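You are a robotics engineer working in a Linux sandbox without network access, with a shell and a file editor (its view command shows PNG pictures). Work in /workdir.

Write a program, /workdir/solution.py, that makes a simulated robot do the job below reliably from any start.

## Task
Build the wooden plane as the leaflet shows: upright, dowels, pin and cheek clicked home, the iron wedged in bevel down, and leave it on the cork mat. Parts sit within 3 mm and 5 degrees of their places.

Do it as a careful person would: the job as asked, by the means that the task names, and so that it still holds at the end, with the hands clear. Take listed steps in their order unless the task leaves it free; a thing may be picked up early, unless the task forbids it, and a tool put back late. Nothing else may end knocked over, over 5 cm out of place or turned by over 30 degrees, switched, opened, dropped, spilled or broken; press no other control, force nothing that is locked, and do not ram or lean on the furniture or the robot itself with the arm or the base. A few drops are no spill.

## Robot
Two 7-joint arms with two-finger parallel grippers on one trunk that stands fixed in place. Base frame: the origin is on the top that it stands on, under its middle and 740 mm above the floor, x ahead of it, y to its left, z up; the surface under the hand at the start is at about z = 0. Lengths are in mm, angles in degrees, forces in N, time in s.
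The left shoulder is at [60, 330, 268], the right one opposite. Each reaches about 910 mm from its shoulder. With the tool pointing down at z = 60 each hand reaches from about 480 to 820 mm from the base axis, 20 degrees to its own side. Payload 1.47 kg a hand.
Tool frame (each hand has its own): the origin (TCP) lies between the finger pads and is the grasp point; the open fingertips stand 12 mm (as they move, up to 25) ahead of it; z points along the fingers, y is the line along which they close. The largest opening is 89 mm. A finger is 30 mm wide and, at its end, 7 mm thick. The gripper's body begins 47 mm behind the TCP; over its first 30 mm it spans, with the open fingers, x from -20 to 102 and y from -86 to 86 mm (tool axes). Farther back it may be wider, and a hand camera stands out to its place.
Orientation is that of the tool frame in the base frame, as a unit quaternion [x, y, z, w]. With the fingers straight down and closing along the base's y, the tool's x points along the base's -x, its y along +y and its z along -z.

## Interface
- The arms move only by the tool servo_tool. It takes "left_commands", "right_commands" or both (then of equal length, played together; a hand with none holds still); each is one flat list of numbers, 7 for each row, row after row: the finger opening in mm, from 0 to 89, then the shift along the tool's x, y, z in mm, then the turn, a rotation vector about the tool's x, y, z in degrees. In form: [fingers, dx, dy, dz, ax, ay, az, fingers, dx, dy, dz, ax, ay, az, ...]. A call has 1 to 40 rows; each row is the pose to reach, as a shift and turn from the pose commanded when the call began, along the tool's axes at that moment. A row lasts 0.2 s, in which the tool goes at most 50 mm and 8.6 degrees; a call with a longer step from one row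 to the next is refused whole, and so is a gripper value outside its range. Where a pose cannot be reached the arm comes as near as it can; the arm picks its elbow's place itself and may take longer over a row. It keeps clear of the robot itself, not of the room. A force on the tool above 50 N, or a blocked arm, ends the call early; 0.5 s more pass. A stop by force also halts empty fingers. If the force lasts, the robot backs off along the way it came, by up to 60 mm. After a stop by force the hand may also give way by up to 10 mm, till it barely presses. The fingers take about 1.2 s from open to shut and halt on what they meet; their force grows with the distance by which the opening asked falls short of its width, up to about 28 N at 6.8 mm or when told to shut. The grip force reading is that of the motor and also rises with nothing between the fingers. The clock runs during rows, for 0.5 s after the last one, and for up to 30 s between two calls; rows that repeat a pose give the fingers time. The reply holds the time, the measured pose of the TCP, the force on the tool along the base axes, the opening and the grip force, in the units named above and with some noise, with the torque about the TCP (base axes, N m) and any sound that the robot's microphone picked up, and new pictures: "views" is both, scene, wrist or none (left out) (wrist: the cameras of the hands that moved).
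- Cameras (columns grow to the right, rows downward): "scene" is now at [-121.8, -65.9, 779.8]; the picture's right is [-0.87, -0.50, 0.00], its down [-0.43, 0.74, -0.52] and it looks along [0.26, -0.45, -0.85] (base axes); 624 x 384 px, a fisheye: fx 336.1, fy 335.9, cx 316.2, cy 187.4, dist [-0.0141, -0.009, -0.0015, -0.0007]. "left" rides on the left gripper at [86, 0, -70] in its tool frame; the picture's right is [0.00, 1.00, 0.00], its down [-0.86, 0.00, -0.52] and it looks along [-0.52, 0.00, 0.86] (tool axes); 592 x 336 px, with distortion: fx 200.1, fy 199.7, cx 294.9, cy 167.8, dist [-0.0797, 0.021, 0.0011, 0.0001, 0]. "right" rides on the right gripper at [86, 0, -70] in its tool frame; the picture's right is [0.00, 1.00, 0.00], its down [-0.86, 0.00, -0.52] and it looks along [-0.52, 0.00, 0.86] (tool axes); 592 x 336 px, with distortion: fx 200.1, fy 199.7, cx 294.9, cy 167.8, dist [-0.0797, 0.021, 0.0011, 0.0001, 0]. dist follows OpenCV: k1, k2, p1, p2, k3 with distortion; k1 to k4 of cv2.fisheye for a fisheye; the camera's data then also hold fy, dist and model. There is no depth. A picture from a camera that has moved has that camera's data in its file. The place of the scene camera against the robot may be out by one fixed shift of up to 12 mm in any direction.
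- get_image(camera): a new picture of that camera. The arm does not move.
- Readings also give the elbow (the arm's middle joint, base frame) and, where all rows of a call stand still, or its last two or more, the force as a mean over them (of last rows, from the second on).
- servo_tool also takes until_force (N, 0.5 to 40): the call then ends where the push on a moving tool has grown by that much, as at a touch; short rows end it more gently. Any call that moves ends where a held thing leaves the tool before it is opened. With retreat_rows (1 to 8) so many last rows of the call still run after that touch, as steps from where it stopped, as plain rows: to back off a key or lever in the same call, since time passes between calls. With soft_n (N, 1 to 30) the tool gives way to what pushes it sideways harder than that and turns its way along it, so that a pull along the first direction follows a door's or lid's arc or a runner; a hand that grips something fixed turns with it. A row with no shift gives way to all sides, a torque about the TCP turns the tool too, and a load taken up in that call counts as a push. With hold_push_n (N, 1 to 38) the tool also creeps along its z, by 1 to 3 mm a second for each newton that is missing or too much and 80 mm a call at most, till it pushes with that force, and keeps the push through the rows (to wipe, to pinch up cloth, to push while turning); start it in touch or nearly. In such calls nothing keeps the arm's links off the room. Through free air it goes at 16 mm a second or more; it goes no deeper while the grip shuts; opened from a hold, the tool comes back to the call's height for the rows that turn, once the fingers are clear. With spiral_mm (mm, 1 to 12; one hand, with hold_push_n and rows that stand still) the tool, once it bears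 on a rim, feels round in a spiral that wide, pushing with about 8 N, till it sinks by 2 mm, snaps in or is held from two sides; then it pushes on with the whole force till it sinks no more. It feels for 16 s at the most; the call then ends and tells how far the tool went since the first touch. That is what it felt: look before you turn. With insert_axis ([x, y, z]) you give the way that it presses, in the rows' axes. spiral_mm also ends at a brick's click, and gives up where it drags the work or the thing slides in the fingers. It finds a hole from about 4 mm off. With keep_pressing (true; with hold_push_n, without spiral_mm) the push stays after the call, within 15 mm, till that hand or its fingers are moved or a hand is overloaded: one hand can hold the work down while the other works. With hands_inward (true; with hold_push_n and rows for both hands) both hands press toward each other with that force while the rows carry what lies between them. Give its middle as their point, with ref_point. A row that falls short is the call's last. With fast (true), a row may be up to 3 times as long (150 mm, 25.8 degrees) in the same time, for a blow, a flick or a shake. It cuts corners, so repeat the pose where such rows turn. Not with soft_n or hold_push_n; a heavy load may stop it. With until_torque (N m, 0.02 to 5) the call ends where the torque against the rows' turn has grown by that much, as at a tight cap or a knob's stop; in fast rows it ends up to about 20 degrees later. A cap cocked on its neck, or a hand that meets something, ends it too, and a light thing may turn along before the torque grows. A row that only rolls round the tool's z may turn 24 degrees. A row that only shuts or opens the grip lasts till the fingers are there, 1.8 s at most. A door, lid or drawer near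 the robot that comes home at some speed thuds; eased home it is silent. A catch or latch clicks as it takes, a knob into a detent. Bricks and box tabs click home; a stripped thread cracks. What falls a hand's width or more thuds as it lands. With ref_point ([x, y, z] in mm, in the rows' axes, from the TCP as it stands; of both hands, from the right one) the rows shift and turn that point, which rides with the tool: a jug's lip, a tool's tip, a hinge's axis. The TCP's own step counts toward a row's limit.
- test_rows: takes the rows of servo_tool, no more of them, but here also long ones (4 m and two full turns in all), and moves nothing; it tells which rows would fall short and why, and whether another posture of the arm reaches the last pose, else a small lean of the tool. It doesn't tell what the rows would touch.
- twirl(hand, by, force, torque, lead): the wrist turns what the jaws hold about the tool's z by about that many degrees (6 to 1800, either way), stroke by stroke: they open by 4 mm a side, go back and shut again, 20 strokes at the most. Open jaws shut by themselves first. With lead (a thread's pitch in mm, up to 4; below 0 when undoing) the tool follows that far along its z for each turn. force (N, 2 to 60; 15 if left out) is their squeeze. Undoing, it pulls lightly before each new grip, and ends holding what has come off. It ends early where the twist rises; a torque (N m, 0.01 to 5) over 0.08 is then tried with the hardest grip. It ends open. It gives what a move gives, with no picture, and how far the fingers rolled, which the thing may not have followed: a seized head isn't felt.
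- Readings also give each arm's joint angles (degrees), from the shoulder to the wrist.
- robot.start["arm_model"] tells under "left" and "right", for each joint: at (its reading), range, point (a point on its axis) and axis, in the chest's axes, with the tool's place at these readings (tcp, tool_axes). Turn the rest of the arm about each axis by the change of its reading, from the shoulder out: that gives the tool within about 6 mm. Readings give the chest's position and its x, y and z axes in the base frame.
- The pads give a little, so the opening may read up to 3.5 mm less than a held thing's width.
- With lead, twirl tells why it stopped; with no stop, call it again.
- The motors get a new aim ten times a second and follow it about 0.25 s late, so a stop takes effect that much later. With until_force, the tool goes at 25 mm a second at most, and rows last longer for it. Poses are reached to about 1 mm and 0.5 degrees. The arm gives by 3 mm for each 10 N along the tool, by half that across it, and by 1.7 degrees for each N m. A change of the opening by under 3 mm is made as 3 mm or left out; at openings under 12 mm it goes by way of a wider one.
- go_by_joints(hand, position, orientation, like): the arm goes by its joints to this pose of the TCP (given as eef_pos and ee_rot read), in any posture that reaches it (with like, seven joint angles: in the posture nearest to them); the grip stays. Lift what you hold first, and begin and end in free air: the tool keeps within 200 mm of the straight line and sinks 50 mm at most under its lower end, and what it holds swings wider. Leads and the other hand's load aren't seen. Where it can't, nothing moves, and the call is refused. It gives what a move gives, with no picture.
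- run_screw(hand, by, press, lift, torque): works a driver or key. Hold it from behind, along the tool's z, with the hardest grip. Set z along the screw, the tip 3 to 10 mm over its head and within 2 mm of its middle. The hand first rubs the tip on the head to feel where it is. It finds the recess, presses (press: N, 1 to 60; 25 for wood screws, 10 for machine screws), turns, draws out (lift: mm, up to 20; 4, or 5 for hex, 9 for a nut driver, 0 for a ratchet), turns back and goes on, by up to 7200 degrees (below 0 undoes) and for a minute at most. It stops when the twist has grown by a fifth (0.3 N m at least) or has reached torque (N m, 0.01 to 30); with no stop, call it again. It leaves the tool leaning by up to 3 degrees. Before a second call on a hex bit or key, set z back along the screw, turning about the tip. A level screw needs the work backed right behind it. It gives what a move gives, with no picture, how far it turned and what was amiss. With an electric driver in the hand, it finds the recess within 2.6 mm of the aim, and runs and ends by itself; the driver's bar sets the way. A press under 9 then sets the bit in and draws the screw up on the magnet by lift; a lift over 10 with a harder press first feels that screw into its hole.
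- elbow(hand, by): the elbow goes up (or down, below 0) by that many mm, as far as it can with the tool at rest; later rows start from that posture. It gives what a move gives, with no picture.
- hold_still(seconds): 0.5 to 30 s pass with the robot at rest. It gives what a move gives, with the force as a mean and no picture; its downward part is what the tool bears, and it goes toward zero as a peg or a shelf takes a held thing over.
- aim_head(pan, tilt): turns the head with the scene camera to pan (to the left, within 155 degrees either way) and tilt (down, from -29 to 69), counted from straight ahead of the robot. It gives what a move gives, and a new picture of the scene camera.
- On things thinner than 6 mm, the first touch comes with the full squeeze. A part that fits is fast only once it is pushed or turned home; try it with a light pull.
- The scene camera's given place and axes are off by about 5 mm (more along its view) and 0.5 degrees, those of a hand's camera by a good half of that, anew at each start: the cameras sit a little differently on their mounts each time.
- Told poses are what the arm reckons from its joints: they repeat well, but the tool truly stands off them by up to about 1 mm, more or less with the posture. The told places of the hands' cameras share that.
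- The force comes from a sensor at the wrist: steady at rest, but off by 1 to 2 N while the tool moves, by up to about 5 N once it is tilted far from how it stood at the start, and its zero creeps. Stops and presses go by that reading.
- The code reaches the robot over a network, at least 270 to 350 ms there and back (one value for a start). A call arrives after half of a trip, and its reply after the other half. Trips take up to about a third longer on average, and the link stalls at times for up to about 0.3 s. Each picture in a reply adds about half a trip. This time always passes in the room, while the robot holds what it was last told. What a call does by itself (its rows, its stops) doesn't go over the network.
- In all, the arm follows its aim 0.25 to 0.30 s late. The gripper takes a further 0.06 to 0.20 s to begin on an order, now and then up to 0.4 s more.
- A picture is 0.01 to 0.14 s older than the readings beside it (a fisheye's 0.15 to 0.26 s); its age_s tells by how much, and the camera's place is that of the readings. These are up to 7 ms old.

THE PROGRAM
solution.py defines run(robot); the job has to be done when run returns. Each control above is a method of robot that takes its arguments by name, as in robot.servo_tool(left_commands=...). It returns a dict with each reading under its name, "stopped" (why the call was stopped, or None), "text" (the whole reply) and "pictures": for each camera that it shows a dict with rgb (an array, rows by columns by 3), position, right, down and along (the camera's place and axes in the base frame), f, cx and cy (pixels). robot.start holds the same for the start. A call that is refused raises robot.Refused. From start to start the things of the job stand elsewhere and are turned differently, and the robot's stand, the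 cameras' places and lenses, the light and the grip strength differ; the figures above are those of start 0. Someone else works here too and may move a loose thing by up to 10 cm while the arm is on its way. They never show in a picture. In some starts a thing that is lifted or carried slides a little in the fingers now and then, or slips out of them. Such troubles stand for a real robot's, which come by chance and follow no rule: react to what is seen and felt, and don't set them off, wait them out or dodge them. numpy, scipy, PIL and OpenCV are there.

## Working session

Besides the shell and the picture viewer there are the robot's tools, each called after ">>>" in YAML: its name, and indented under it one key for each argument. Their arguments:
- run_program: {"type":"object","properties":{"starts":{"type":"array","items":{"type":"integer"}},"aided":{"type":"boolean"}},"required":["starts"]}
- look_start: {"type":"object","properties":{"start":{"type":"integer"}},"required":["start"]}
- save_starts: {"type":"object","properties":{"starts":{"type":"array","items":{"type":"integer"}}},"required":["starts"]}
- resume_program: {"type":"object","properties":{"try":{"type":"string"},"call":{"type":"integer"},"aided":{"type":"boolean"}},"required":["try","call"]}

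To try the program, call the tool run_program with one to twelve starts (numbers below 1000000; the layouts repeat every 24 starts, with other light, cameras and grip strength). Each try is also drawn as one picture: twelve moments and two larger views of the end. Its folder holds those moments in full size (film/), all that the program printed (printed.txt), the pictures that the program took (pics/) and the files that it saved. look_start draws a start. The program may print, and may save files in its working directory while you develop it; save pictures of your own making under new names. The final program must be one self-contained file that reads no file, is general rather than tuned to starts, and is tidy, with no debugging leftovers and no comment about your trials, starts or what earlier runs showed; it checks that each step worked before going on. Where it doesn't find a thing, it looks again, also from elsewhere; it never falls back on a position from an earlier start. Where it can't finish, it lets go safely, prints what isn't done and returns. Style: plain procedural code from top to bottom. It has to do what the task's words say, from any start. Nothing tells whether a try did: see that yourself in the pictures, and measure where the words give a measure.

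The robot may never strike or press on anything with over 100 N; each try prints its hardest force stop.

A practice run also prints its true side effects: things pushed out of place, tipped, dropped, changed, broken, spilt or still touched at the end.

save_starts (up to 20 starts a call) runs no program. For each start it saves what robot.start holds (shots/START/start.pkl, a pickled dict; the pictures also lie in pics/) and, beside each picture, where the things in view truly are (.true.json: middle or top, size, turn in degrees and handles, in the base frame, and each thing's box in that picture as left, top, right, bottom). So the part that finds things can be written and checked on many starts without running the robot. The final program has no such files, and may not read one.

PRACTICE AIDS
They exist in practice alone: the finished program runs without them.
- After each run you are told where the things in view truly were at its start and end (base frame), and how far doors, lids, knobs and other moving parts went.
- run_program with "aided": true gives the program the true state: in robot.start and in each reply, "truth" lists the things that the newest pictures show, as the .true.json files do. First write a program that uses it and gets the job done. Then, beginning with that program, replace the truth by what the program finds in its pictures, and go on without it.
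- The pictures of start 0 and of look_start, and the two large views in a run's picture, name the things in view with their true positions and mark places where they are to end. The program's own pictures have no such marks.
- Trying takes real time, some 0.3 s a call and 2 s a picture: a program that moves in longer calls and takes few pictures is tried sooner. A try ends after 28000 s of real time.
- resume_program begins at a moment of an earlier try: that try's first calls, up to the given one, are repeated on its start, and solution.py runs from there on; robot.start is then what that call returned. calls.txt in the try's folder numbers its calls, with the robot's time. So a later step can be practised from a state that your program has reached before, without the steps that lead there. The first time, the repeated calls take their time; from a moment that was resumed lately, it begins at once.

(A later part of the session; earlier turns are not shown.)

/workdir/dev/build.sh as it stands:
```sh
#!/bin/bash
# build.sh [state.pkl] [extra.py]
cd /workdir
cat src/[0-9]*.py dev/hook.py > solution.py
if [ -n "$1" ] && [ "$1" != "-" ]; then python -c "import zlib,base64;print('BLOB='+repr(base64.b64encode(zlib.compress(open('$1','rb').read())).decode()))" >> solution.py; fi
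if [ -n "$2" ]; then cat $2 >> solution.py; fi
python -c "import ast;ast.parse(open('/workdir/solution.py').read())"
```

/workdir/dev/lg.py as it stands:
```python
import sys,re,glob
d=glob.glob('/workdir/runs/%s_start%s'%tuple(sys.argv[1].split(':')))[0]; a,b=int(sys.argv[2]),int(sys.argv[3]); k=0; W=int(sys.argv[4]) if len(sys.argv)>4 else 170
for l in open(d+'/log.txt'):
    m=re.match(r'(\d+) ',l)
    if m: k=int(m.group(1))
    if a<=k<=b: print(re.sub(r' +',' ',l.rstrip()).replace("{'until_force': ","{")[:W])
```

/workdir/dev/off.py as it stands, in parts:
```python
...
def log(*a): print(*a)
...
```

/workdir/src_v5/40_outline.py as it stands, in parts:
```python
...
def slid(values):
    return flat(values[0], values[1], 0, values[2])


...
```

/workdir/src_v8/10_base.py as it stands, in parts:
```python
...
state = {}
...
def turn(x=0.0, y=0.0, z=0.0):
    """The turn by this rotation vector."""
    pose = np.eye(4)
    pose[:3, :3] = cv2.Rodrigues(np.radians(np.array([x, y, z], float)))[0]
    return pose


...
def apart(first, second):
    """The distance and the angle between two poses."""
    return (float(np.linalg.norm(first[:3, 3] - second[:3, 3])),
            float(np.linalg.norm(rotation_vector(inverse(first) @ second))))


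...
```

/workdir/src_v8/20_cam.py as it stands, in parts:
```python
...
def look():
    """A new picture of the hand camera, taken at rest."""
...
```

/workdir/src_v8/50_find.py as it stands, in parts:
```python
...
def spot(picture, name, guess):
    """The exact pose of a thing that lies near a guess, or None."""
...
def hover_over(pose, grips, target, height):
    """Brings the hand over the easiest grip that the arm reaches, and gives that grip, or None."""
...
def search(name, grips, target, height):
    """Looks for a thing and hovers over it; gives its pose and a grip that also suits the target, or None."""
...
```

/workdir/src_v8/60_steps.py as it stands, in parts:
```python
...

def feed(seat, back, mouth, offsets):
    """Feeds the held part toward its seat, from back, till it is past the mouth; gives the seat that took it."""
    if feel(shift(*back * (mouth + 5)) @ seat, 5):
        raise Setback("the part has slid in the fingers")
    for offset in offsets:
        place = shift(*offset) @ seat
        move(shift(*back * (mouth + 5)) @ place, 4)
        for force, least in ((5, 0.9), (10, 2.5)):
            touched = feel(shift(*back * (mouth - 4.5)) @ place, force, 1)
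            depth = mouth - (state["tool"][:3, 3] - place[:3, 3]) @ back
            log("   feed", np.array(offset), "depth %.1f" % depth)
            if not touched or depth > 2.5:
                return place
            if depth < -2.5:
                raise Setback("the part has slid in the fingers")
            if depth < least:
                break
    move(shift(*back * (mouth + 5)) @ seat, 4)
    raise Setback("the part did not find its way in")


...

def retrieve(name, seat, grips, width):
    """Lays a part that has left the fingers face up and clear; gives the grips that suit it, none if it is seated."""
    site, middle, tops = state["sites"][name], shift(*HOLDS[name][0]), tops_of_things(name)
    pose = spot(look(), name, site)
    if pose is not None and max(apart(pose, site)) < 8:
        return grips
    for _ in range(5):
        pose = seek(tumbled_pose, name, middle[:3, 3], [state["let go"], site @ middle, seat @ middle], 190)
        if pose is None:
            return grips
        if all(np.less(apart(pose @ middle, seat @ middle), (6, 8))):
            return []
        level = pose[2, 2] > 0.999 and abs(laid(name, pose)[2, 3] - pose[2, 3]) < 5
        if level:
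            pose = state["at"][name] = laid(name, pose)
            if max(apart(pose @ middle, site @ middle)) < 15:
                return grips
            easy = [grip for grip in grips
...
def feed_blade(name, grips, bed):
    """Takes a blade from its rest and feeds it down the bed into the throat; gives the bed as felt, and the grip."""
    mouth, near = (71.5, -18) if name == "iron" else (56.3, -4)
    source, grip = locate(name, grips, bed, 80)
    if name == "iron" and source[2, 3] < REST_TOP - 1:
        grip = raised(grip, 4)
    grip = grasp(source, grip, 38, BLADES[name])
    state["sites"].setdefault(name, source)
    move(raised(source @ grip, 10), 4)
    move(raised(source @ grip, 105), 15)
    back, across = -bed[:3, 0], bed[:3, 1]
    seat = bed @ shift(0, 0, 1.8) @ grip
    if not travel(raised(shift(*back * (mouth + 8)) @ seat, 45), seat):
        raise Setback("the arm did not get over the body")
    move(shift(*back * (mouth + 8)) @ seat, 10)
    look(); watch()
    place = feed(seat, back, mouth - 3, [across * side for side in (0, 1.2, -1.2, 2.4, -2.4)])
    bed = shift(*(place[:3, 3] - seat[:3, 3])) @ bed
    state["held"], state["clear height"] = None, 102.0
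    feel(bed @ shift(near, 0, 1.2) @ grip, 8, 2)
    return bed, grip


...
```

```bash
cd /workdir && python dev/lg.py 062:199 412 560 200 2>&1 | grep -v -E "look [0-9]+|costs" | cut -c1-230 | head -190
```

```text
413 test right hand would fall short: row 1 (row 1: joint 2, 4 at its end (1 is at the shoulder); short by 183.0 mm and 112.0 degrees; another posture of the arm reaches the last pose)
414 test right hand would fall short: row 1 (row 1: joint 2, 4 at its end (1 is at the shoulder); short by 39.0 mm and 135.0 degrees; another posture of the arm reaches the last pose)
415 travel<hover_over<search t812 [221.3, -548.3, 122.0] F [-0.4, -0.4, -0.2] w 88.8 q -18 -38 -37 163 -28 52 -99
 spot wedge [ 210.03 -576.09 16. ] -109.50 share 0.98
 found wedge [ 210.03 -576.09 16. ] -109.50 ERR [-0.97 -1.09] -0.5
418 move<grasp<feed_blade t814 [220.1, -547.1, 97.2] F [-0.5, 0.0, 0.0] w 54.0 q -18 -34 -40 165 -30 46 -101
419 feel<grasp<feed_blade {8} t819 [220.0, -547.4, 42.3] F [-0.3, -0.1, -0.2] w 54.0 q -14 -19 -47 168 -30 28 -103
420 set_fingers<grasp<feed_blade t821 [220.0, -547.5, 42.4] F [-0.3, -0.3, 0.4] w 38.0 q -14 -19 -47 168 -30 28 -103
421 move<feed_blade<fit_blade t823 [220.2, -547.6, 53.7] F [-0.2, -0.5, -0.3] w 38.0 q -15 -23 -45 167 -31 32 -102
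422 move<feed_blade<fit_blade t825 [220.3, -547.3, 148.4] F [-0.6, -0.2, -0.2] w 38.0 q -18 -42 -35 160 -27 58 -101
423 travel<feed_blade<fit_blade t829 [258.0, -267.9, 178.5] F [0.0, -0.1, -0.3] w 38.0 q 9 -57 -39 171 12 69 -106
425 move<feed_blade<fit_blade t831 [258.3, -268.9, 134.1] F [-0.7, -2.4, 3.1] w 38.0 q 11 -50 -44 174 11 60 -112
 WATCH plane wedge [258.0, -273.0, 97.0] rel [ -0.3 -4.1 -37.1] yaw -91 tilt 53 z [55.0, 138.0]
427 feel<feed<feed_blade {5} t833 [258.1, -273.0, 130.4] F [-0.9, -0.9, 5.6] w 38.0 q 11 -49 -45 174 11 60 -113
428 move<feed<feed_blade t834 [258.1, -273.0, 130.2] F [-0.6, -1.1, 5.5] w 38.0 q 11 -49 -45 174 11 59 -113
429 feel<feed<feed_blade {5} t836 [258.3, -272.9, 130.0] F [-1.3, -0.7, 3.5] w 38.0 q 11 -49 -45 174 11 59 -113 TOUCH
 feed [ 0. -0. 0.] depth -5.6
==== SETBACK the part has slid in the fingers
 ALL cherry plane cheek [279.0, -330.0, 30.0] yaw -90 tilt 90 z [4.0, 56.0] | heel block [254.0, -292.0, 30.0] yaw -90 tilt 90 z [4.0, 56.0] | toe block [254.0, -392.0, 30.0] yaw -90 tilt 90 z [4.0, 5
== dump set14_0 after call 430
431 clear_hand t838 [257.0, -271.7, 174.4] F [-0.4, 0.1, -0.4] w 38.0 q 9 -56 -39 171 12 69 -107
432 travel<clear_hand t843 [220.2, -547.2, 126.8] F [-0.5, -0.1, -0.3] w 38.0 q -17 -40 -38 162 -30 54 -100
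433 move<clear_hand t844 [220.1, -546.6, 71.6] F [-0.4, 0.0, -0.4] w 38.0 q -15 -28 -45 166 -33 39 -100
434 feel<clear_hand {5} t847 [220.8, -548.0, 46.8] F [-0.3, -0.5, 0.5] w 38.0 q -13 -21 -48 167 -33 30 -100 TOUCH
435 release<clear_hand t849 [220.7, -547.8, 46.8] F [-0.6, -0.2, 0.2] w 38.0 q -13 -21 -48 167 -33 30 -100
436 set_fingers<release<clear_hand t850 [221.2, -547.2, 46.8] F [-0.2, -0.2, -0.1] w 54.0 q -13 -21 -48 167 -33 30 -100
437 release<clear_hand t853 [220.8, -547.1, 146.8] F [0.0, -0.3, -0.4] w 54.0 q -17 -43 -36 161 -29 58 -99
438 test right hand would fall short: row 1 (row 1: joint 2, 4 at its end (1 is at the shoulder); short by 171.0 mm and 106.0 degrees; another posture of the arm reaches the last pose)
439 travel<hover_over<search t860 [256.6, -310.8, 134.5] F [-0.4, -0.2, -0.4] w 88.8 q -16 -57 59 166 14 67 103
 spot upright [ 255.8 -332.02 4. ] -90.98 share 0.52
 found upright [ 255.8 -332.02 4. ] -90.98 ERR [ 1.3 -2.44] -1.0
442 test right hand would fall short: row 1 (row 1: joint 2, 4 at its end (1 is at the shoulder); short by 40.0 mm and 136.0 degrees; another posture of the arm reaches the last pose)
443 travel<hover_over<fit_blade t871 [257.1, -311.2, 163.4] F [0.1, 0.0, 0.1] w 88.8 q 20 -67 -63 167 -12 71 -94
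 CHECK wedge [ 0. -0. 0.] 0.00
 WATCH
 spot wedge [ 210.03 -576.09 16. ] -109.50 share 0.00
447 travel<views_round<seek t881 [246.8, -508.1, 186.1] F [-0.1, -0.3, -0.1] w 88.8 q -39 -46 -1 162 -5 60 51
448 travel<views_round<seek t884 [221.0, -547.3, 190.2] F [-0.5, 0.1, 0.0] w 88.8 q -52 -42 5 159 -6 60 79
450 travel<views_round<seek t888 [220.6, -547.3, 189.7] F [-0.3, -0.2, -0.1] w 88.8 q -36 -51 -16 164 -17 56 14
452 travel<views_round<seek t892 [221.0, -547.5, 189.8] F [-0.2, -0.3, -0.1] w 88.8 q -16 -54 -40 158 -26 64 -50
 tumbled wedge [ 210.49 -576.39 22.26] yaw -110 tilt 2 share 0.87 ERR [ 0.57 -0.15] -0.7
 level [ 210.18 -576.19 16. ] 0.77
456 travel<hover_over<pick_up t903 [215.9, -561.5, 157.6] F [-0.3, -0.2, 0.3] w 52.0 q -45 -34 -10 159 -7 54 60
458 move<grasp<pick_up t904 [216.0, -561.7, 96.8] F [-0.4, -0.1, 0.0] w 52.0 q -45 -25 -11 164 -7 40 60
459 feel<grasp<pick_up {8} t910 [215.7, -561.9, 42.4] F [-0.6, 0.0, 0.1] w 52.0 q -44 -13 -13 167 -7 25 59
460 set_fingers<grasp<pick_up t912 [215.7, -562.0, 42.5] F [-0.3, -0.1, 0.1] w 38.0 q -44 -13 -13 167 -7 25 59
461 move<pick_up<retrieve t915 [216.3, -560.5, 157.6] F [-0.1, 0.3, -0.5] w 38.0 q -45 -34 -10 159 -7 54 60
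463 travel<hover_over<set_down t917 [215.9, -559.5, 147.5] F [-0.3, -0.2, -0.1] w 38.0 q -46 -35 -8 162 -9 51 61
465 move<set_down<retrieve t920 [215.2, -560.2, 60.6] F [-0.5, -0.2, 0.0] w 38.0 q -46 -18 -10 168 -11 28 62
466 feel<set_down<retrieve {3} t923 [215.5, -560.4, 43.1] F [-0.5, -0.4, 0.9] w 38.0 q -46 -14 -10 168 -11 23 63 TOUCH
467 release<set_down<retrieve t925 [215.5, -560.4, 43.1] F [-0.7, -0.1, 0.4] w 38.0 q -46 -14 -10 168 -11 23 63
468 set_fingers<release<set_down t927 [215.5, -560.4, 43.0] F [-0.3, -0.2, -0.3] w 54.0 q -46 -14 -10 168 -11 23 63
469 release<set_down<retrieve t929 [215.7, -559.5, 108.0] F [-0.6, -0.1, 0.0] w 54.0 q -46 -29 -9 165 -10 41 62
470 move<set_down<retrieve t930 [215.8, -559.7, 109.1] F [-0.3, -0.3, -0.1] w 54.0 q -46 -29 -9 165 -10 42 62
471 travel<views_round<seek t933 [216.3, -559.6, 189.8] F [-0.2, -0.3, -0.4] w 88.8 q -50 -40 1 158 -10 59 82
473 travel<views_round<seek t937 [215.4, -559.8, 189.5] F [-0.5, 0.0, -0.4] w 88.8 q -34 -50 -20 163 -20 56 16
475 travel<views_round<seek t941 [215.8, -559.8, 189.6] F [-0.2, 0.2, -0.1] w 88.8 q -15 -54 -43 157 -28 65 -48
 tumbled wedge [ 210.31 -573.87 19.71] yaw 68 tilt 23 share 0.83 ERR [0.14 4.2 ] 177.3
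479 travel<hover_over<pick_up t948 [211.1, -580.6, 151.8] F [-0.4, 0.2, -0.2] w 52.0 q 0 -41 -43 156 -50 70 -82
481 move<grasp<pick_up t950 [219.3, -584.4, 91.6] F [-0.4, 0.0, -0.2] w 52.0 q 4 -28 -52 159 -55 55 -78
482 feel<grasp<pick_up {8} t955 [211.9, -581.3, 38.0] F [-0.1, 0.9, 3.2] w 52.0 q 8 -14 -61 161 -60 38 -73
483 set_fingers<grasp<pick_up t957 [211.7, -581.6, 38.8] F [-1.5, 0.4, 6.5] w 39.3 q 8 -14 -61 161 -60 38 -73
484 move<pick_up<retrieve t961 [211.2, -580.6, 154.3] F [-0.3, 0.0, -0.4] w 39.3 q 1 -41 -43 156 -50 71 -82
==== SETBACK there is no room to set the fallen part down
 ALL plane wedge [210.0, -574.0, 137.0] yaw -109 tilt 6 z [123.0, 151.0]
== dump set14_1 after call 485
486 clear_hand t962 [211.6, -580.9, 159.3] F [-0.6, 0.2, -0.4] w 39.3 q 1 -41 -42 156 -49 72 -83
487 travel<clear_hand t966 [211.0, -580.9, 121.5] F [-0.6, 0.1, -0.5] w 39.3 q 1 -37 -47 159 -53 64 -80
488 move<clear_hand t967 [210.6, -580.9, 66.9] F [-0.7, -0.1, -0.4] w 39.3 q 4 -24 -56 161 -58 49 -76
489 feel<clear_hand {5} t970 [211.4, -581.6, 39.1] F [-0.6, -0.3, -0.1] w 39.3 q 7 -14 -61 161 -59 39 -74 TOUCH
490 release<clear_hand t972 [212.0, -580.9, 39.2] F [-0.9, -0.4, 0.1] w 39.3 q 7 -14 -61 161 -59 39 -74
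491 set_fingers<release<clear_hand t973 [212.0, -580.9, 39.2] F [-0.5, -0.3, -0.1] w 55.6 q 7 -14 -61 161 -59 39 -74
492 release<clear_hand t976 [211.6, -580.7, 139.3] F [-0.6, 0.0, -0.4] w 55.6 q 0 -39 -44 157 -51 67 -82
494 travel<hover_over<search t983 [256.9, -311.1, 134.5] F [-0.5, -0.4, -0.4] w 88.8 q -3 -44 43 166 -2 66 117
 spot upright [ 255.98 -331.38 4. ] -90.96 share 0.50
 found upright [ 255.98 -331.38 4. ] -90.96 ERR [ 1.48 -1.79] -1.0
497 test right hand would fall short: row 1 (row 1: the arm would meet the robot's body; short by 2.0 mm and 6.0 degrees; another posture of the arm reaches the last pose)
498 travel<hover_over<fit_blade t994 [256.7, -310.8, 163.7] F [-0.2, 0.1, -0.2] w 88.8 q 28 -83 -71 166 -27 77 -80
 CHECK wedge [ 0. 0. -0.] 0.00
 WATCH
 spot wedge [ 210.03 -576.09 16. ] -109.50 share 0.00
502 travel<views_round<seek t1004 [245.2, -536.0, 185.0] F [-0.9, -0.1, -0.6] w 88.8 q -22 -43 -21 159 -21 60 64
503 travel<views_round<seek t1007 [211.7, -580.5, 189.7] F [-0.7, -0.3, -0.4] w 88.8 q -34 -37 -16 155 -22 61 92
505 travel<views_round<seek t1011 [212.0, -580.2, 190.0] F [-0.3, -0.2, -0.2] w 88.8 q -21 -51 -34 160 -34 59 27
507 travel<views_round<seek t1015 [211.6, -580.5, 190.2] F [0.1, -0.6, -0.4] w 88.8 q -4 -62 -53 153 -40 71 -37
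 tumbled wedge [ 212.64 -573.65 23.23] yaw 71 tilt 21 share 0.84 ERR [2.38 3.16] -179.7
511 travel<hover_over<pick_up t1025 [208.0, -586.9, 152.0] F [-0.5, 0.1, -0.1] w 51.6 q -25 -35 -34 157 -23 54 67
513 move<grasp<pick_up t1027 [206.6, -586.4, 91.8] F [-0.4, -0.1, -0.1] w 51.6 q -25 -25 -39 162 -24 39 66
514 feel<grasp<pick_up {8} t1032 [208.5, -586.9, 39.2] F [-0.1, 0.1, 0.8] w 51.6 q -20 -12 -45 164 -19 24 62 TOUCH
515 set_fingers<grasp<pick_up t1034 [208.4, -587.7, 40.9] F [-2.3, 0.4, 4.9] w 38.0 q -20 -12 -44 164 -19 25 62
516 move<pick_up<retrieve t1038 [208.3, -586.4, 155.8] F [-0.6, -0.3, -0.4] w 38.0 q -27 -35 -32 157 -22 55 66
518 travel<hover_over<set_down t1044 [213.9, -568.7, 149.8] F [-0.6, -0.2, -0.1] w 38.0 q 14 -69 -72 144 -41 83 -92
520 move<set_down<retrieve t1047 [213.4, -568.9, 63.0] F [-0.4, 0.0, -0.4] w 38.0 q 16 -68 -87 148 -53 73 -93
521 feel<set_down<retrieve {3} t1049 [212.8, -569.2, 57.3] F [-0.6, 0.0, 0.3] w 38.0 q 17 -68 -89 148 -54 72 -93 TOUCH
522 release<set_down<retrieve t1051 [213.8, -568.7, 57.1] F [-0.6, 0.0, 0.3] w 38.0 q 17 -68 -89 148 -54 72 -93
523 set_fingers<release<set_down t1052 [213.8, -568.7, 57.0] F [-0.2, -0.1, 0.1] w 54.0 q 17 -68 -89 148 -54 72 -93
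524 release<set_down<retrieve t1055 [213.9, -568.4, 122.8] F [-0.4, -0.3, -0.1] w 54.0 q 14 -68 -76 146 -44 79 -93
525 move<set_down<retrieve t1056 [213.8, -568.5, 123.5] F [-0.3, -0.1, 0.0] w 54.0 q 14 -68 -76 146 -44 79 -93
526 travel<views_round<seek t1065 [214.0, -568.6, 178.7] F [-0.4, 0.0, 0.2] w 88.8 q -30 -46 -20 163 -29 56 63
527 travel<views_round<seek t1068 [214.4, -568.5, 190.1] F [-0.3, -0.3, -0.1] w 88.8 q -36 -39 -12 156 -20 61 91
529 travel<views_round<seek t1072 [213.6, -568.3, 189.8] F [-0.6, -0.4, -0.4] w 88.8 q -23 -53 -32 161 -32 59 26
531 travel<views_round<seek t1076 [214.0, -568.8, 190.0] F [-0.6, -0.2, -0.3] w 88.8 q -4 -62 -51 154 -38 71 -38
 tumbled wedge [ 212.2 -574.25 23. ] yaw 69 tilt 1 share 0.88 ERR [1.25 0.59] 0.2
 level [ 211.75 -573.83 16. ] 0.73
535 travel<hover_over<search t1086 [202.4, -601.3, 121.3] F [-0.3, -0.2, -0.4] w 88.8 q -26 -29 -38 159 -25 46 68
 spot wedge [ 212.74 -573.43 15.98] 68.92 share 1.00
 found wedge [ 212.74 -573.43 15.98] 68.92 ERR [1.74 1.57] -0.1
538 move<grasp<feed_blade t1088 [201.3, -599.5, 96.5] F [-0.3, 0.1, 0.1] w 54.0 q -25 -25 -39 161 -26 40 68
539 feel<grasp<feed_blade {8} t1093 [202.4, -599.9, 41.8] F [-0.5, -0.2, 0.2] w 54.0 q -21 -11 -45 163 -21 24 64
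540 set_fingers<grasp<feed_blade t1095 [202.5, -600.0, 41.9] F [-0.4, 0.0, 0.1] w 38.0 q -21 -11 -45 163 -21 24 64
541 move<feed_blade<fit_blade t1097 [202.8, -599.2, 52.1] F [-0.6, -0.2, -0.5] w 38.0 q -22 -14 -43 163 -23 27 65
542 move<feed_blade<fit_blade t1100 [202.7, -599.0, 147.6] F [-0.5, -0.1, -0.5] w 38.0 q -26 -34 -35 157 -25 52 69
543 travel<feed_blade<fit_blade t1108 [283.1, -312.6, 170.8] F [-0.5, 0.1, -0.3] w 38.0 q 28 -70 -35 170 -25 66 -35
544 travel<feed_blade<fit_blade t1111 [258.7, -267.0, 175.5] F [-0.4, 0.0, -0.6] w 38.0 q 31 -84 -67 170 -24 72 -73
545 travel<feed_blade<fit_blade t1113 [256.2, -267.7, 176.2] F [-0.2, -0.2, -0.4] w 38.0 q 30 -85 -67 170 -24 72 -74
547 move<feed_blade<fit_blade t1115 [257.4, -269.4, 132.8] F [-0.4, -2.4, 4.7] w 38.0 q 28 -79 -76 173 -31 66 -79
548 move<feed_blade<fit_blade t1116 [257.6, -268.5, 131.7] F [-0.9, -3.9, 3.9] w 38.0 q 29 -79 -77 173 -31 66 -79
 WATCH plane wedge [257.0, -272.0, 93.0] rel [ -0.6 -3.5 -38.7] yaw -92 tilt 49 z [53.0, 133.0]
550 feel<feed<feed_blade {5} t1118 [257.1, -270.6, 128.9] F [0.0, -0.3, -0.3] w 38.0 q 29 -78 -78 173 -32 66 -80 TOUCH
==== SETBACK the part has slid in the fingers
 ALL cherry plane cheek [279.0, -330.0, 30.0] yaw -90 tilt 90 z [4.0, 56.0] | heel block [254.0, -292.0, 30.0] yaw -90 tilt 90 z [4.0, 56.0] | toe block [254.0, -392.0, 30.0] yaw -90 tilt 90 z [4.0, 5
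== dump set14_2 after call 551
552 clear_hand t1121 [256.6, -270.7, 172.1] F [-0.1, -0.3, -0.2] w 38.0 q 30 -83 -68 170 -24 72 -75
553 travel<clear_hand t1130 [249.1, -549.3, 191.4] F [-0.4, 0.1, -0.4] w 38.0 q -32 -43 -14 160 -16 55 42
554 travel<clear_hand t1132 [202.8, -601.0, 125.4] F [-0.2, 0.2, -0.4] w 38.0 q -42 -26 -20 159 -13 44 58
555 move<clear_hand t1134 [202.0, -600.7, 70.5] F [-0.6, 0.1, -0.5] w 38.0 q -41 -16 -22 162 -12 30 57
556 feel<clear_hand {5} t1137 [202.4, -601.0, 50.0] F [-0.8, -0.1, -0.2] w 38.0 q -40 -10 -23 163 -9 25 55 TOUCH
557 release<clear_hand t1138 [203.3, -600.5, 50.1] F [-0.8, -0.3, -0.4] w 38.0 q -40 -10 -23 163 -9 25 55
558 set_fingers<release<clear_hand t1140 [203.8, -601.1, 50.2] F [-0.7, -0.2, -0.1] w 54.0 q -40 -10 -23 162 -9 25 55
559 release<clear_hand t1142 [203.0, -601.0, 150.6] F [-0.6, 0.0, 0.0] w 54.0 q -43 -29 -19 156 -12 50 58
```

```bash
cd /workdir && python dev/lg.py 062:199 560 780 200 2>&1 | grep -E "SETBACK|tumbled|level|spot|found|WATCH|ALL|feed|TOUCH|CHECK" | cut -c1-200 | head -90; python dev/lg.py 062:199 225 262 200 2>&1 | grep -v -E "look [0-9]+|costs" | cut -c1-250 | tail -32
```

```text
 spot upright [ 255.89 -331.42 4. ] -90.85 share 0.44
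 found upright [ 255.89 -331.42 4. ] -90.85 ERR [ 1.38 -1.78] -0.8
 CHECK wedge [ 0. -0. -0.] 0.00
 WATCH
 spot wedge [ 210.03 -576.09 16. ] -109.50 share 0.00
 tumbled wedge [ 216.47 -573.54 22.58] yaw 69 tilt 3 share 0.92 ERR [2.48 1.18] 0.1
 level [ 215.97 -573.44 16. ] 0.74
588 feel<set_down<retrieve {3} t1212 [216.4, -561.8, 49.7] F [-0.9, 0.7, 1.0] w 38.0 q -23 -18 -37 167 -28 28 74 TOUCH
 tumbled wedge [ 213.5 -574.07 22.68] yaw 70 tilt 23 share 0.90 ERR [2.31 3.83] 179.5
611 feel<set_down<retrieve {3} t1260 [214.6, -565.8, 68.9] F [-0.7, -0.1, 0.0] w 38.0 q -10 -25 -54 162 -25 39 68 TOUCH
 tumbled wedge [ 212.02 -576.84 22.23] yaw -109 tilt 22 share 0.89 ERR [ 0.48 -1.78] 179.4
634 feel<set_down<retrieve {3} t1307 [213.1, -570.2, 58.2] F [-0.3, -0.3, 0.1] w 38.0 q 18 -82 -88 146 -61 83 -88 TOUCH
 tumbled wedge [ 212.15 -572.51 22.15] yaw 71 tilt 2 share 0.88 ERR [2.14 1.26] -0.4
 level [ 211.85 -572.52 16. ] 0.73
 spot wedge [ 212.47 -571.85 16. ] 70.88 share 0.98
 found wedge [ 212.47 -571.85 16. ] 70.88 ERR [2.47 2.15] -1.1
651 move<grasp<feed_blade t1346 [203.3, -600.2, 95.4] F [-0.4, -0.2, -0.3] w 54.0 q -7 -32 -58 157 -37 47 75
652 feel<grasp<feed_blade {8} t1351 [203.6, -599.9, 41.2] F [-0.3, -0.1, -0.1] w 54.0 q 3 -18 -72 160 -36 31 72
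653 set_fingers<grasp<feed_blade t1353 [203.7, -599.9, 41.2] F [-0.3, 0.0, 0.3] w 38.0 q 3 -18 -72 160 -36 31 72
654 move<feed_blade<fit_blade t1354 [203.4, -599.7, 51.2] F [-0.4, -0.4, -0.7] w 38.0 q 0 -21 -69 159 -37 34 73
655 move<feed_blade<fit_blade t1357 [203.6, -599.5, 146.3] F [-0.6, -0.2, -0.6] w 38.0 q -10 -40 -50 154 -35 59 75
656 travel<feed_blade<fit_blade t1366 [282.1, -313.4, 173.4] F [-0.4, -0.2, -0.4] w 38.0 q 38 -79 -44 169 -37 74 -25
657 travel<feed_blade<fit_blade t1368 [256.8, -267.8, 177.7] F [-0.6, -0.3, -0.5] w 38.0 q 36 -97 -73 169 -34 79 -63
659 move<feed_blade<fit_blade t1371 [256.3, -266.9, 133.3] F [-0.6, -0.4, -0.6] w 38.0 q 32 -94 -84 172 -44 76 -68
660 move<feed_blade<fit_blade t1372 [257.3, -268.1, 131.1] F [-0.5, -0.3, -0.3] w 38.0 q 32 -94 -85 171 -44 76 -68
 look 104 feed_blade<fit_blade
 WATCH plane wedge [257.0, -276.0, 96.0] rel [ -0.3 -7.9 -35.1] yaw -91 tilt 50 z [56.0, 137.0]
662 feel<feed<feed_blade {5} t1374 [256.9, -272.4, 127.1] F [-0.4, -0.1, 0.0] w 38.0 q 31 -93 -86 171 -45 76 -69
663 move<feed<feed_blade t1376 [256.9, -272.4, 127.1] F [-0.3, -0.2, -0.2] w 38.0 q 31 -93 -86 171 -45 76 -69
664 feel<feed<feed_blade {5} t1377 [257.1, -273.9, 126.2] F [-0.3, -0.3, 0.4] w 38.0 q 31 -93 -86 171 -45 76 -70 TOUCH
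 feed [ 0. -0. 0.] depth -2.9
==== SETBACK the part has slid in the fingers
 ALL cherry plane cheek [279.0, -330.0, 30.0] yaw -90 tilt 90 z [4.0, 56.0] | heel block [254.0, -292.0, 30.0] yaw -90 tilt 90 z [4.0, 56.0] | toe block [254.0, -392.0, 30.0] yaw -90 tilt 90 z [4.0, 5
670 feel<clear_hand {5} t1396 [203.1, -600.5, 41.8] F [-0.7, -0.4, 0.4] w 38.0 q -16 -10 -49 161 -18 26 60 TOUCH
 spot upright [ 255.69 -330.93 4. ] -90.82 share 0.52
 found upright [ 255.69 -330.93 4. ] -90.82 ERR [ 1.19 -1.28] -0.8
 CHECK wedge [ 0. 0. -0.] 0.00
 WATCH
 spot wedge [ 210.03 -576.09 16. ] -109.50 share 0.00
 tumbled wedge [ 213.31 -574.93 21.13] yaw -107 tilt 22 share 0.79 ERR [ 0.21 -1.65] -178.7
==== SETBACK the fingers did not close on the part
 ALL plane wedge [206.0, -578.0, 21.0] yaw 70 tilt 6 z [7.0, 35.0]
 spot upright [ 255.7 -330.34 4. ] -90.94 share 0.49
 found upright [ 255.7 -330.34 4. ] -90.94 ERR [ 1.2 -0.74] -0.9
 CHECK wedge [ 0. -0. 0.] 0.00
 WATCH
 spot wedge [ 210.03 -576.09 16. ] -109.50 share 0.00
 tumbled wedge [ 205.96 -578.53 22.24] yaw -109 tilt 22 share 0.89 ERR [ 1.4 -2.43] 179.2
729 feel<set_down<retrieve {3} t1530 [214.4, -565.2, 63.9] F [-0.6, -0.5, 0.1] w 38.0 q -8 -25 -56 162 -30 38 72 TOUCH
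 tumbled wedge [ 212.61 -574.94 22.43] yaw 69 tilt 2 share 0.89 ERR [1.6 1.84] -0.7
 level [ 212.37 -574.79 16. ] 0.73
 spot wedge [ 212.76 -574.38 16. ] 68.78 share 0.98
 found wedge [ 212.76 -574.38 16. ] 68.78 ERR [1.76 2.62] -1.2
745 move<grasp<feed_blade t1561 [201.6, -603.0, 95.5] F [-0.8, -0.7, 0.1] w 54.0 q -6 -33 -60 157 -40 47 78
746 feel<grasp<feed_blade {8} t1566 [201.7, -602.0, 40.5] F [-0.7, -0.5, -0.3] w 54.0 q 4 -20 -75 160 -39 31 77
747 set_fingers<grasp<feed_blade t1568 [201.7, -602.0, 40.5] F [-0.9, -0.5, 0.2] w 38.0 q 4 -20 -75 160 -39 31 77
748 move<feed_blade<fit_blade t1570 [202.0, -602.2, 50.8] F [-0.7, -0.3, -0.8] w 38.0 q 1 -22 -71 159 -40 34 77
749 move<feed_blade<fit_blade t1572 [202.0, -602.2, 145.1] F [-0.9, -0.6, -0.4] w 38.0 q -8 -40 -52 153 -36 59 78
750 travel<feed_blade<fit_blade t1581 [282.7, -311.7, 196.4] F [-0.5, -0.2, -0.2] w 38.0 q 42 -79 -40 166 -34 78 -22
751 travel<feed_blade<fit_blade t1584 [256.3, -265.8, 176.3] F [-0.8, -0.4, 0.2] w 38.0 q 36 -99 -73 169 -35 80 -61
753 move<feed_blade<fit_blade t1586 [256.3, -265.9, 131.4] F [-0.7, -0.5, 0.1] w 38.0 q 32 -94 -85 172 -44 76 -67
 look 123 feed_blade<fit_blade
 WATCH plane wedge [256.0, -274.0, 97.0] rel [ -0.3 -8.1 -34.4] yaw -92 tilt 50 z [56.0, 138.0]
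755 feel<feed<feed_blade {5} t1588 [257.1, -270.1, 126.7] F [-0.9, -0.3, 0.1] w 38.0 q 32 -94 -86 171 -45 76 -68
756 move<feed<feed_blade t1590 [257.1, -270.1, 126.7] F [-0.6, -0.3, 0.0] w 38.0 q 32 -94 -86 171 -45 76 -68
757 feel<feed<feed_blade {5} t1593 [256.3, -276.8, 120.3] F [-0.9, -0.5, -0.2] w 38.0 q 31 -94 -88 171 -46 77 -70
 feed [ 0. -0. 0.] depth 4.5
758 feel<feed_blade<fit_blade {8} t1599 [256.3, -308.4, 88.0] F [-0.8, 0.6, 0.2] w 38.0 q 28 -91 -95 167 -52 78 -77
 CHECK wedge [ 2.82 -0.73 0. ] 0.76
 WATCH
 found body [ 234.82 -320.55 4. ] -90.63 ERR [1.82 1.17] -0.6
235 test right hand would fall short: row 1 (row 1: the arm would meet the robot's body; short by 297.0 mm and 3.0 degrees; another posture of the arm reaches the last pose)
237 travel<hover_over<search t449 [131.6, -107.3, 145.9] F [-0.3, -0.3, 0.0] w 88.8 q 95 -55 -17 172 -27 59 -108
238 travel<hover_over<search t452 [60.8, -91.0, 143.3] F [-0.2, -0.3, 0.0] w 88.8 q 114 -60 -27 174 -32 57 -151
 found toe [ 41.2 -22.83 0. ] -94.91 ERR [-1.15 1.67] -0.9
241 move<grasp<lower_wood t454 [61.1, -90.3, 99.3] F [-0.2, -0.3, -0.3] w 68.0 q 112 -52 -33 178 -38 44 -149
242 feel<grasp<lower_wood {8} t459 [61.2, -90.2, 43.6] F [-0.1, -0.6, 0.1] w 68.0 q 108 -29 -36 180 -48 20 -144
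243 set_fingers<grasp<lower_wood t461 [61.1, -90.2, 43.7] F [-0.4, -0.3, 0.2] w 52.0 q 108 -30 -36 180 -48 20 -144
244 move<lower_wood<fit_wood t463 [61.3, -90.4, 123.7] F [-0.2, -0.3, -1.1] w 52.0 q 113 -57 -30 176 -34 51 -150
245 travel<lower_wood<fit_wood t472 [271.6, -323.2, 123.8] F [-0.1, -0.3, -0.8] w 52.0 q 10 -47 -12 171 -8 58 38
246 travel<lower_wood<fit_wood t475 [258.5, -386.5, 123.5] F [-0.1, -0.1, -0.9] w 52.0 q -11 -49 -15 172 -2 58 70
 WATCH toe block [258.0, -385.0, 101.0] rel [ -0.5 1.5 -22.5] yaw -90 tilt 0 z [80.0, 121.0]
249 feel<feed<lower_wood {5} t478 [258.7, -386.5, 110.4] F [-0.4, -0.5, -1.1] w 52.0 q -11 -46 -16 173 -2 55 69
250 move<feed<lower_wood t479 [258.8, -386.5, 110.5] F [-0.4, -0.4, -1.1] w 52.0 q -11 -46 -16 173 -2 55 69
251 feel<feed<lower_wood {5} t482 [259.3, -387.0, 105.2] F [-0.4, -0.3, 0.8] w 52.0 q -11 -45 -16 174 -2 53 69 TOUCH
 feed [0. 0. 0.] depth 0.5
252 move<feed<lower_wood t483 [260.6, -386.4, 110.6] F [-0.6, -0.3, -0.9] w 52.0 q -11 -46 -15 173 -2 54 69
253 feel<feed<lower_wood {5} t486 [260.4, -386.5, 104.8] F [-0.3, 0.2, -0.8] w 52.0 q -11 -45 -16 174 -2 53 69 TOUCH
 feed [1.4 0. 0. ] depth 0.9
254 feel<feed<lower_wood {10} t488 [260.9, -387.2, 104.1] F [-1.5, 1.5, 4.7] w 52.0 q -11 -44 -16 174 -2 53 69
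 feed [1.4 0. 0. ] depth 1.6
255 feel<lower_wood<fit_wood {8} t490 [260.8, -387.3, 103.2] F [-0.4, -0.3, -1.4] w 52.0 q -11 -44 -16 174 -2 52 69 TOUCH
 seat 46.5
==== SETBACK it did not come down on its seat
 ALL cherry plane cheek [260.0, -323.0, 9.0] yaw -89 tilt 0 z [4.0, 13.0] | heel block [259.0, -286.0, 33.0] yaw -90 tilt 0 z [13.0, 53.0] | toe block [261.0, -385.0, 80.0] yaw -90 tilt 0 z [60.0, 100
== dump set08_0 after call 256
257 clear_hand t491 [260.4, -387.0, 118.1] F [-0.2, -0.4, -0.7] w 52.0 q -11 -47 -15 172 -2 57 69
258 clear_hand t493 [261.3, -386.4, 115.8] F [0.0, -0.2, -0.8] w 52.0 q -11 -46 -15 172 -2 56 70
259 travel<clear_hand t502 [132.8, -107.1, 154.6] F [0.0, -0.2, -0.7] w 52.0 q 92 -55 -15 171 -23 59 -111
260 travel<clear_hand t504 [62.5, -90.6, 131.1] F [-0.3, 0.0, -1.2] w 52.0 q 110 -58 -27 175 -30 52 -153
261 travel<clear_hand t506 [60.8, -89.9, 128.4] F [-0.3, -0.3, -0.8] w 52.0 q 111 -57 -26 176 -31 51 -153
262 move<clear_hand t507 [61.9, -89.8, 74.1] F [-0.1, -0.4, -0.7] w 52.0 q 107 -42 -31 180 -38 33 -151
```

```bash
cd /workdir && cat > dev/feeds.py <<'E'
import sys,glob,re
for n in sys.argv[1:]:
  for d in sorted(glob.glob('/workdir/runs/%s_start*'%n)):
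    try: L=open(d+'/log.txt').read().split('\n')
    except: continue
    step=None; out=[]; err=None; w=None
    for l in L:
        m=re.match(r'==== STEP (\d+)',l)
        if m: step=int(m.group(1))
        if step in(13,14):
            if 'found upright' in l: err=l.split('ERR')[-1].strip()
            if l.strip().startswith('feed ['):
                m=re.search(r'\[(.*)\] depth (\S+)',l); o=[float(v) for v in m.group(1).split()]
                if float(m.group(2))<2.5: out.append('%s[%s] %.1f:%s'%('i' if step==13 else 'w',err,o[0],m.group(2)))
            if 'SETBACK' in l: out.append('!'+l[13:30])
    if out: print(d[-12:],' | '.join(out))
E
python dev/feeds.py 054 055 057 058 059 062; cat dev/upr.py | head -40
```

```text
054_start135 !the part slipped 
054_start136 w[[ 0.58 -2.32] -0.6] 0.0:-0.9 | w[[ 0.58 -2.32] -0.6] 1.2:-1.6
054_start138 !the part has slid
054_start139 w[[ 0.82 -0.7 ] -0.4] 0.0:-2.1 | w[[ 0.82 -0.7 ] -0.4] 1.2:-1.9
054_start140 w[[ 1.05 -1.41] -0.4] 0.0:-1.8 | w[[ 1.05 -1.41] -0.4] 1.2:-1.9
054_start143 w[[-0.23 -1.  ] -0.5] 0.0:-2.3 | w[[-0.23 -1.  ] -0.5] 1.2:-2.4
055_start145 i[[ 0.09 -0.48] 0.0] 0.0:-1.5
055_start148 !the part has slid | i[[0.81 0.55] -0.5] 0.0:-1.0 | i[[0.81 0.55] -0.5] 1.2:-0.8 | w[[ 0.86 -1.32] -0.5] 0.0:-1.7 | w[[ 0.86 -1.32] -0.5] 1.2:-1.6
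055_start150 w[[ 0.71 -1.78] -0.6] 0.0:-2.5 | !the part has slid | w[[ 0.61 -1.73] -0.4] 0.0:-3.3 | !the part has slid
055_start152 i[[0.45 0.06] 0.1] 0.0:-1.5 | i[[0.45 0.06] 0.1] 1.2:-2.3 | w[[ 1.23 -1.14] -0.4] 0.0:-2.4 | w[[ 1.23 -1.14] -0.4] 1.2:-1.7
057_start156 w[[-1.37 -1.9 ] 0.5] 0.0:-2.0
057_start157 w[[ 0.99 -0.75] -0.4] 0.0:-2.2 | w[[ 0.99 -0.75] -0.4] 1.2:-2.5
057_start161 i[[ 0.01 -0.92] -0.8] 0.0:0.5 | i[[ 0.01 -0.92] -0.8] 1.2:0.5
057_start163 !the part slipped 
057_start164 w[[-0.44 -1.39] 0.7] 0.0:-2.2
057_start166 w[[ 0.5  -0.45] -0.8] 0.0:-2.1 | w[[ 0.5  -0.45] -0.8] 1.2:-1.9
058_start171 i[[-0.43  1.  ] 1.0] 0.0:-1.4
058_start172 i[[ 0.83 -1.3 ] -1.0] 0.0:-0.5 | i[[ 0.83 -1.3 ] -1.0] 1.2:-0.1
058_start174 w[[ 0.83 -1.08] -0.5] 0.0:-1.2 | w[[ 0.83 -1.08] -0.5] 1.2:-0.2
058_start178 i[[ 0.13 -0.54] 0.3] 0.0:-1.7 | i[[ 0.13 -0.54] 0.3] 1.2:-1.5
059_start181 w[[-0.54 -3.72] -0.5] 0.0:-0.2 | w[[-0.54 -3.72] -0.5] 1.2:-0.3
059_start183 w[[ 0.33 -0.94] -0.1] 0.0:-1.0 | w[[ 0.33 -0.94] -0.1] 1.2:-1.1
059_start190 w[[-0.96 -0.2 ] 0.4] 0.0:-1.6
062_start197 i[[ 0.33 -0.48] -0.9] 0.0:-0.5 | i[[ 0.33 -0.48] -0.9] 1.2:-0.3 | w[[ 0.42 -1.01] -1.0] 0.0:-2.0 | w[[ 0.42 -1.01] -1.0] 1.2:-1.9
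062_start199 i[[ 0.87 -0.01] -0.8] 0.0:-1.8 | i[[ 0.87 -0.01] -0.8] 1.2:-1.9 | w[[ 1.58 -2.13] -0.9] 0.0:-5.6 | !the part has slid | !there is no room  | !the part has slid | w[[ 1.38 -1.78] -0.8] 0.0:-2.9 | !the part has slid | !the fingers did n
062_start202 w[[-1.23 -1.35] 0.3] 0.0:-1.6
062_start208 w[[ 1.11 -1.24] -0.8] 0.0:-1.3 | w[[ 1.11 -1.24] -0.8] 1.2:-1.6
062_start212 !the part slipped 
exec(open('/workdir/dev/off.py').read())
import re,os
if os.path.exists('/tmp/patch.py'): exec(open('/tmp/patch.py').read())
def cases(pats,what='upright'):
    out=[]
    for f in sum((sorted(glob.glob('runs/%s_*/log.txt'%p)) for p in pats),[]):
        n=None; step=None
        for l in open(f):
            if l.startswith('==== STEP'): step=int(l.split()[2])
            m=re.match(r'   look (\d+)',l)
            if m: n=int(m.group(1))
            m=re.match(r'   spot %s \[(.*)\] (\S+) share (\S+)'%what,l)
            if m: out.append((f[:-8],n,step,flat(*np.array(m.group(1).split(),float),float(m.group(2))),float(m.group(3))))
    return out
if __name__=='__main__':
    C=[c for c in cases(['043','05[23]']) if (c[0][-11:],c[2]) in (('043_start28',14),('052_start11',14),('053_start16',13),('053_start21',14))]
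    ims=[];seen=set()
    for d,n,step,pose,sh in C:
        if d in seen: continue
        seen.add(d); p=loadp(d,n); solids=shape_of('upright')[0]; im=bgr(p,1.4,2)
        eye=apply(inverse(pose),p['told'][:3,3])
        for name,corners in solids:
            pts,nor=silhouette(p,corners,pose); shown=~np.any([hidden(pts,eye,o) for _,o in solids],axis=0); px=project(p,apply(pose,pts))
            off,good,clear=edges_near(p,likeness(p,name),px,nor,2)
            dots(im,px[shown&clear&good&(abs(off)<1)],2,(0,255,0),1.5); dots(im,px[shown&clear&good&(abs(off)>=1)],2,(0,255,255),1.5); dots(im,px[shown&clear&~good],2,(255,0,255),1.5)
        ims.append(im[:560,330:850]); print(d,n,sh)
    tile(ims,4)
```

```bash
cd /workdir && python - <<'E'
def rep(f,a,b):
    s=open(f).read(); assert s.count(a)==1,(f,a); open(f,'w').write(s.replace(a,b))
f='src/60_steps.py'
rep(f,'''def feed(seat, back, mouth, offsets):
    """Feeds the held part toward its seat, from back, till it is past the mouth; gives the seat that took it."""
''','''def feed(seat, back, mouth, offsets, early=2.5):
    """Feeds the held part toward its seat, from back, till it is past the mouth; gives the seat that took it.

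    A touch that comes sooner than early before the mouth means that the part has slid.
    """
''')
rep(f,'if depth < -2.5:','if depth < -early:')
rep(f,'''(0, 1.2, -1.2, 2.4, -2.4)])''','''(0, 1.2, -1.2, 2.4, -2.4)], early=4.5)''')
rep(f,'''def retrieve(name, seat, grips, width):''','''def lies_at_site(name, grips):
    """Whether a part is seen where it was first taken, either way round."""
    site, state["opening"] = state["sites"][name], 89
    pose = None if hover_over(site, grips, None, 100) is None else spot(look(), name, site)
    return pose is not None and any(max(apart(pose @ turn(z=yaw), site)) < 8 for yaw in (0, 180))


def retrieve(name, seat, grips, width):''')
rep(f,'''    pose = spot(look(), name, site)
    if pose is not None and max(apart(pose, site)) < 8:
        return grips
    for _ in range(5):
''','''    for _ in range(5):
        if lies_at_site(name, grips):
            return grips
''')
E
cat dev/res.sh; cat dev/inject.py | head -60; dev/res.sh 062 199 set14_0 14
```

```text
#!/bin/bash
# res.sh NNN start tag LAST [extra python]
cd /workdir
python - "$@" <<'P'
import pickle,sys
n,s,tag,last=sys.argv[1:5]
d=pickle.load(open('runs/%s_start%s/state_%s.pkl'%(n,s,tag),'rb'))
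x='LAST=%s\n'%last
if tag.startswith('set'):
    d['step']-=1; x+='FIRST_TRY=%d\n'%(int(tag.split('_')[1])+1)
pickle.dump(d,open('/tmp/st.pkl','wb')); open('/tmp/x2.py','w').write(x+'\n'.join(sys.argv[5:])+'\n')
print('resume try %s_start%s call %d'%(n,s,d['k']))
P
dev/build.sh /tmp/st.pkl /tmp/x2.py

# test rig: opens the fingers at a random moment of a carry
_rng=np.random.default_rng()
_follow=follow; _grasp=grasp
def grasp(*a):
    g=_grasp(*a)
    import sys
    state['fuse']=None
    if state['step'] in DROPS and state['step'] not in state.setdefault('dropped steps',[]) and sys._getframe(1).f_code.co_name!='pick_up':
        state['dropped steps'].append(state['step'])
        if _rng.random()<CHANCE: state['fuse']=int(_rng.integers(*DROPS[state['step']]))
    return g
def follow(poses,rest=1,**options):
    if state['held'] and state.get('fuse') is not None and not options:
        poses=list(poses)
        if len(poses)>state['fuse']:
            k=min(state['fuse'],34); state['fuse']=None; w=state['held']['width']
            tail=(poses[k:k+2]+[poses[min(k+1,len(poses)-1)]]*3)[:5]
            rows=rows_for(poses[:k],state['aim'],state['opening'])+rows_for(tail[:3],state['aim'],w+12)+rows_for(tail[3:],state['aim'],state['opening'])
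            take_in(state['robot'].servo_tool(right_commands=rows)); state['let go'],state['held']=state['tool'],None
            log('   INJECTED DROP',state['tool'][:3,3]); raise Setback('the part slipped out of the fingers')
        state['fuse']-=len(poses)
    return _follow(poses,rest,**options)
resume try 062_start199 call 430
```

>>> resume_program:
  try: "062_start199"
  call: 430
  aided: true

```text
start 199: the program ran to its end; ended at 973 s after 68 calls; force stops 0; side effects: none; picture: runs/063_start199/film.png
truly, at the start (base frame, mm): cork mat top [165.0, -330.0, 4.0], turned -90.0 degrees; cherry plane cheek middle [224.0, -335.0, 9.0], turned -79.0 degrees; heel block middle [175.0, -120.0, 20.0], turned -105.0 degrees; toe block middle [63.0, -88.0, 20.0], turned -94.0 degrees; thick plane iron middle [277.0, -597.0, 18.0], turned -109.0 degrees; plane wedge middle [211.0, -575.0, 21.0], turned -109.0 degrees; plane dowel middle [271.0, -43.0, 36.0], turned -92.0 degrees; plane dowel middle [270.0, -77.0, 36.0], turned -92.0 degrees; plane dowel middle [268.0, -145.0, 36.0], turned -92.0 degrees; plane dowel middle [267.0, -179.0, 36.0], turned -92.0 degrees; brass cross pin middle [269.0, -111.0, 36.0], turned -92.0 degrees; walnut plane cheek middle [54.0, -595.0, 5.0], turned -99.0 degrees; ribbed rest middle [244.0, -586.0, 8.0], turned -109.0 degrees; wooden plane leaflet middle [451.0, -280.0, 133.0], turned -83.0 degrees; dowel block middle [269.0, -111.0, 12.0], turned -92.0 degrees; raised panel middle [225.0, 108.0, 9.0], turned -90.0 degrees
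truly, at the end (base frame, mm): cork mat top [165.0, -330.0, 4.0], turned -90.0 degrees; cherry plane cheek middle [279.0, -337.0, 30.0], turned -91.0 degrees; heel block middle [255.0, -298.0, 30.0], turned -92.0 degrees; toe block middle [253.0, -397.0, 30.0], turned -91.0 degrees; thick plane iron middle [255.0, -316.0, 47.0], turned -92.0 degrees; plane wedge middle [255.0, -322.0, 50.0], turned -91.0 degrees; brass cross pin middle [252.0, -343.0, 39.0], turned -91.0 degrees; walnut plane cheek middle [229.0, -335.0, 30.0], turned -91.0 degrees; wooden plane leaflet middle [451.0, -280.0, 133.0], turned -83.0 degrees; dowel block middle [267.0, -112.0, 12.0], turned -93.0 degrees; ribbed rest middle [244.0, -586.0, 8.0], turned -109.0 degrees; panelled door leaflet middle [479.0, 420.0, 133.0], turned -90.0 degrees; raised panel middle [225.0, 200.0, 9.0], turned -90.0 degrees; raised panel middle [225.0, 108.0, 9.0], turned -90.0 degrees
```

```bash
cd /workdir && grep -E "SETBACK|tumbled|level|spot|found|WATCH|ALL|feed \[|TOUCH|CHECK|drive |DONE" runs/063_start199/log.txt | cut -c1-200
```

```text
==== STEP 14 drive in the wedge
435 feel<clear_hand {'until_force': 5} t848 [220.4, -549.4, 46.8] F [-0.1, 0.1, 0.0] w 38.0 q -13 -21 -48 167 -32 30 -101 TOUCH 
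   spot upright [ 255.78 -332.08    4.  ] -90.93 share 0.52
   found upright [ 255.78 -332.08    4.  ] -90.93 ERR [ 1.27 -2.48] -0.9
   CHECK wedge [0. 0. 0.] 0.00
   WATCH 
   spot wedge [ 210.25 -578.12   16.  ] -110.24 share 0.94
   spot wedge [ 210.03 -578.33   16.  ] -110.29 share 0.98
   found wedge [ 210.03 -578.33   16.  ] -110.29 ERR [ 0.03 -0.33] -0.3
   WATCH plane wedge [257.0, -275.0, 98.0] rel [ -0.7  -6.4 -33.6] yaw -91 tilt 51 z [57.0, 139.0]
468 feel<feed<feed_blade {'until_force': 5} t918 [257.9, -277.0, 125.1] F [-0.3, -0.1, 1.4] w 38.0 q 21 -58 -63 174 -8 59 -101 TOUCH 
   feed [ 0. -0.  0.] depth 0.0
470 feel<feed<feed_blade {'until_force': 5} t922 [259.0, -276.8, 124.9] F [0.0, 0.3, 1.2] w 38.0 q 21 -58 -63 174 -7 58 -101 TOUCH 
   feed [ 1.2  -0.02  0.  ] depth 0.0
472 feel<feed<feed_blade {'until_force': 5} t926 [256.7, -275.6, 125.2] F [-0.1, 0.1, 0.7] w 38.0 q 20 -58 -62 174 -7 59 -101 TOUCH 
   feed [-1.2   0.02 -0.  ] depth -1.0
474 feel<feed<feed_blade {'until_force': 5} t930 [260.1, -276.4, 125.0] F [-0.4, -0.7, 1.0] w 38.0 q 21 -58 -63 174 -7 58 -101 TOUCH 
   feed [ 2.4  -0.04  0.  ] depth -0.4
   feed [-2.4   0.04 -0.  ] depth 4.4
   drive -2.7 sunk -3.8 F 3.5
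   drive -1.5 sunk -3.1 F 4.5
   drive -0.2 sunk -1.8 F 4.2
   drive 1.0 sunk -0.7 F 5.8
   drive 2.3 sunk -0.1 F 5.1
   drive 3.5 sunk 0.5 F 8.4
   drive 4.8 sunk 0.6 F 10.9
   drive 6.0 sunk 0.7 F 15.1
   drive 7.3 sunk 0.7 F 19.8
   drive 8.5 sunk 0.8 F 23.9
   drive 9.8 sunk 1.0 F 28.1
   CHECK wedge [4.14 0.98 0.  ] 0.78
   WATCH 
==== DONE
```

```bash
cd /workdir && python - <<'E'
def rep(f,a,b):
    s=open(f).read(); assert s.count(a)==1,(f,a); open(f,'w').write(s.replace(a,b))
f='src/60_steps.py'
rep(f,'''[across * side for side in (0, 1.2, -1.2, 2.4, -2.4)], early=4.5)''','''[across * 1.2 * side for side in (0, 1, -1, 2, -2, 3, -3)], early=4.5)''')
E
dev/build.sh
```

```text
(no output)
```

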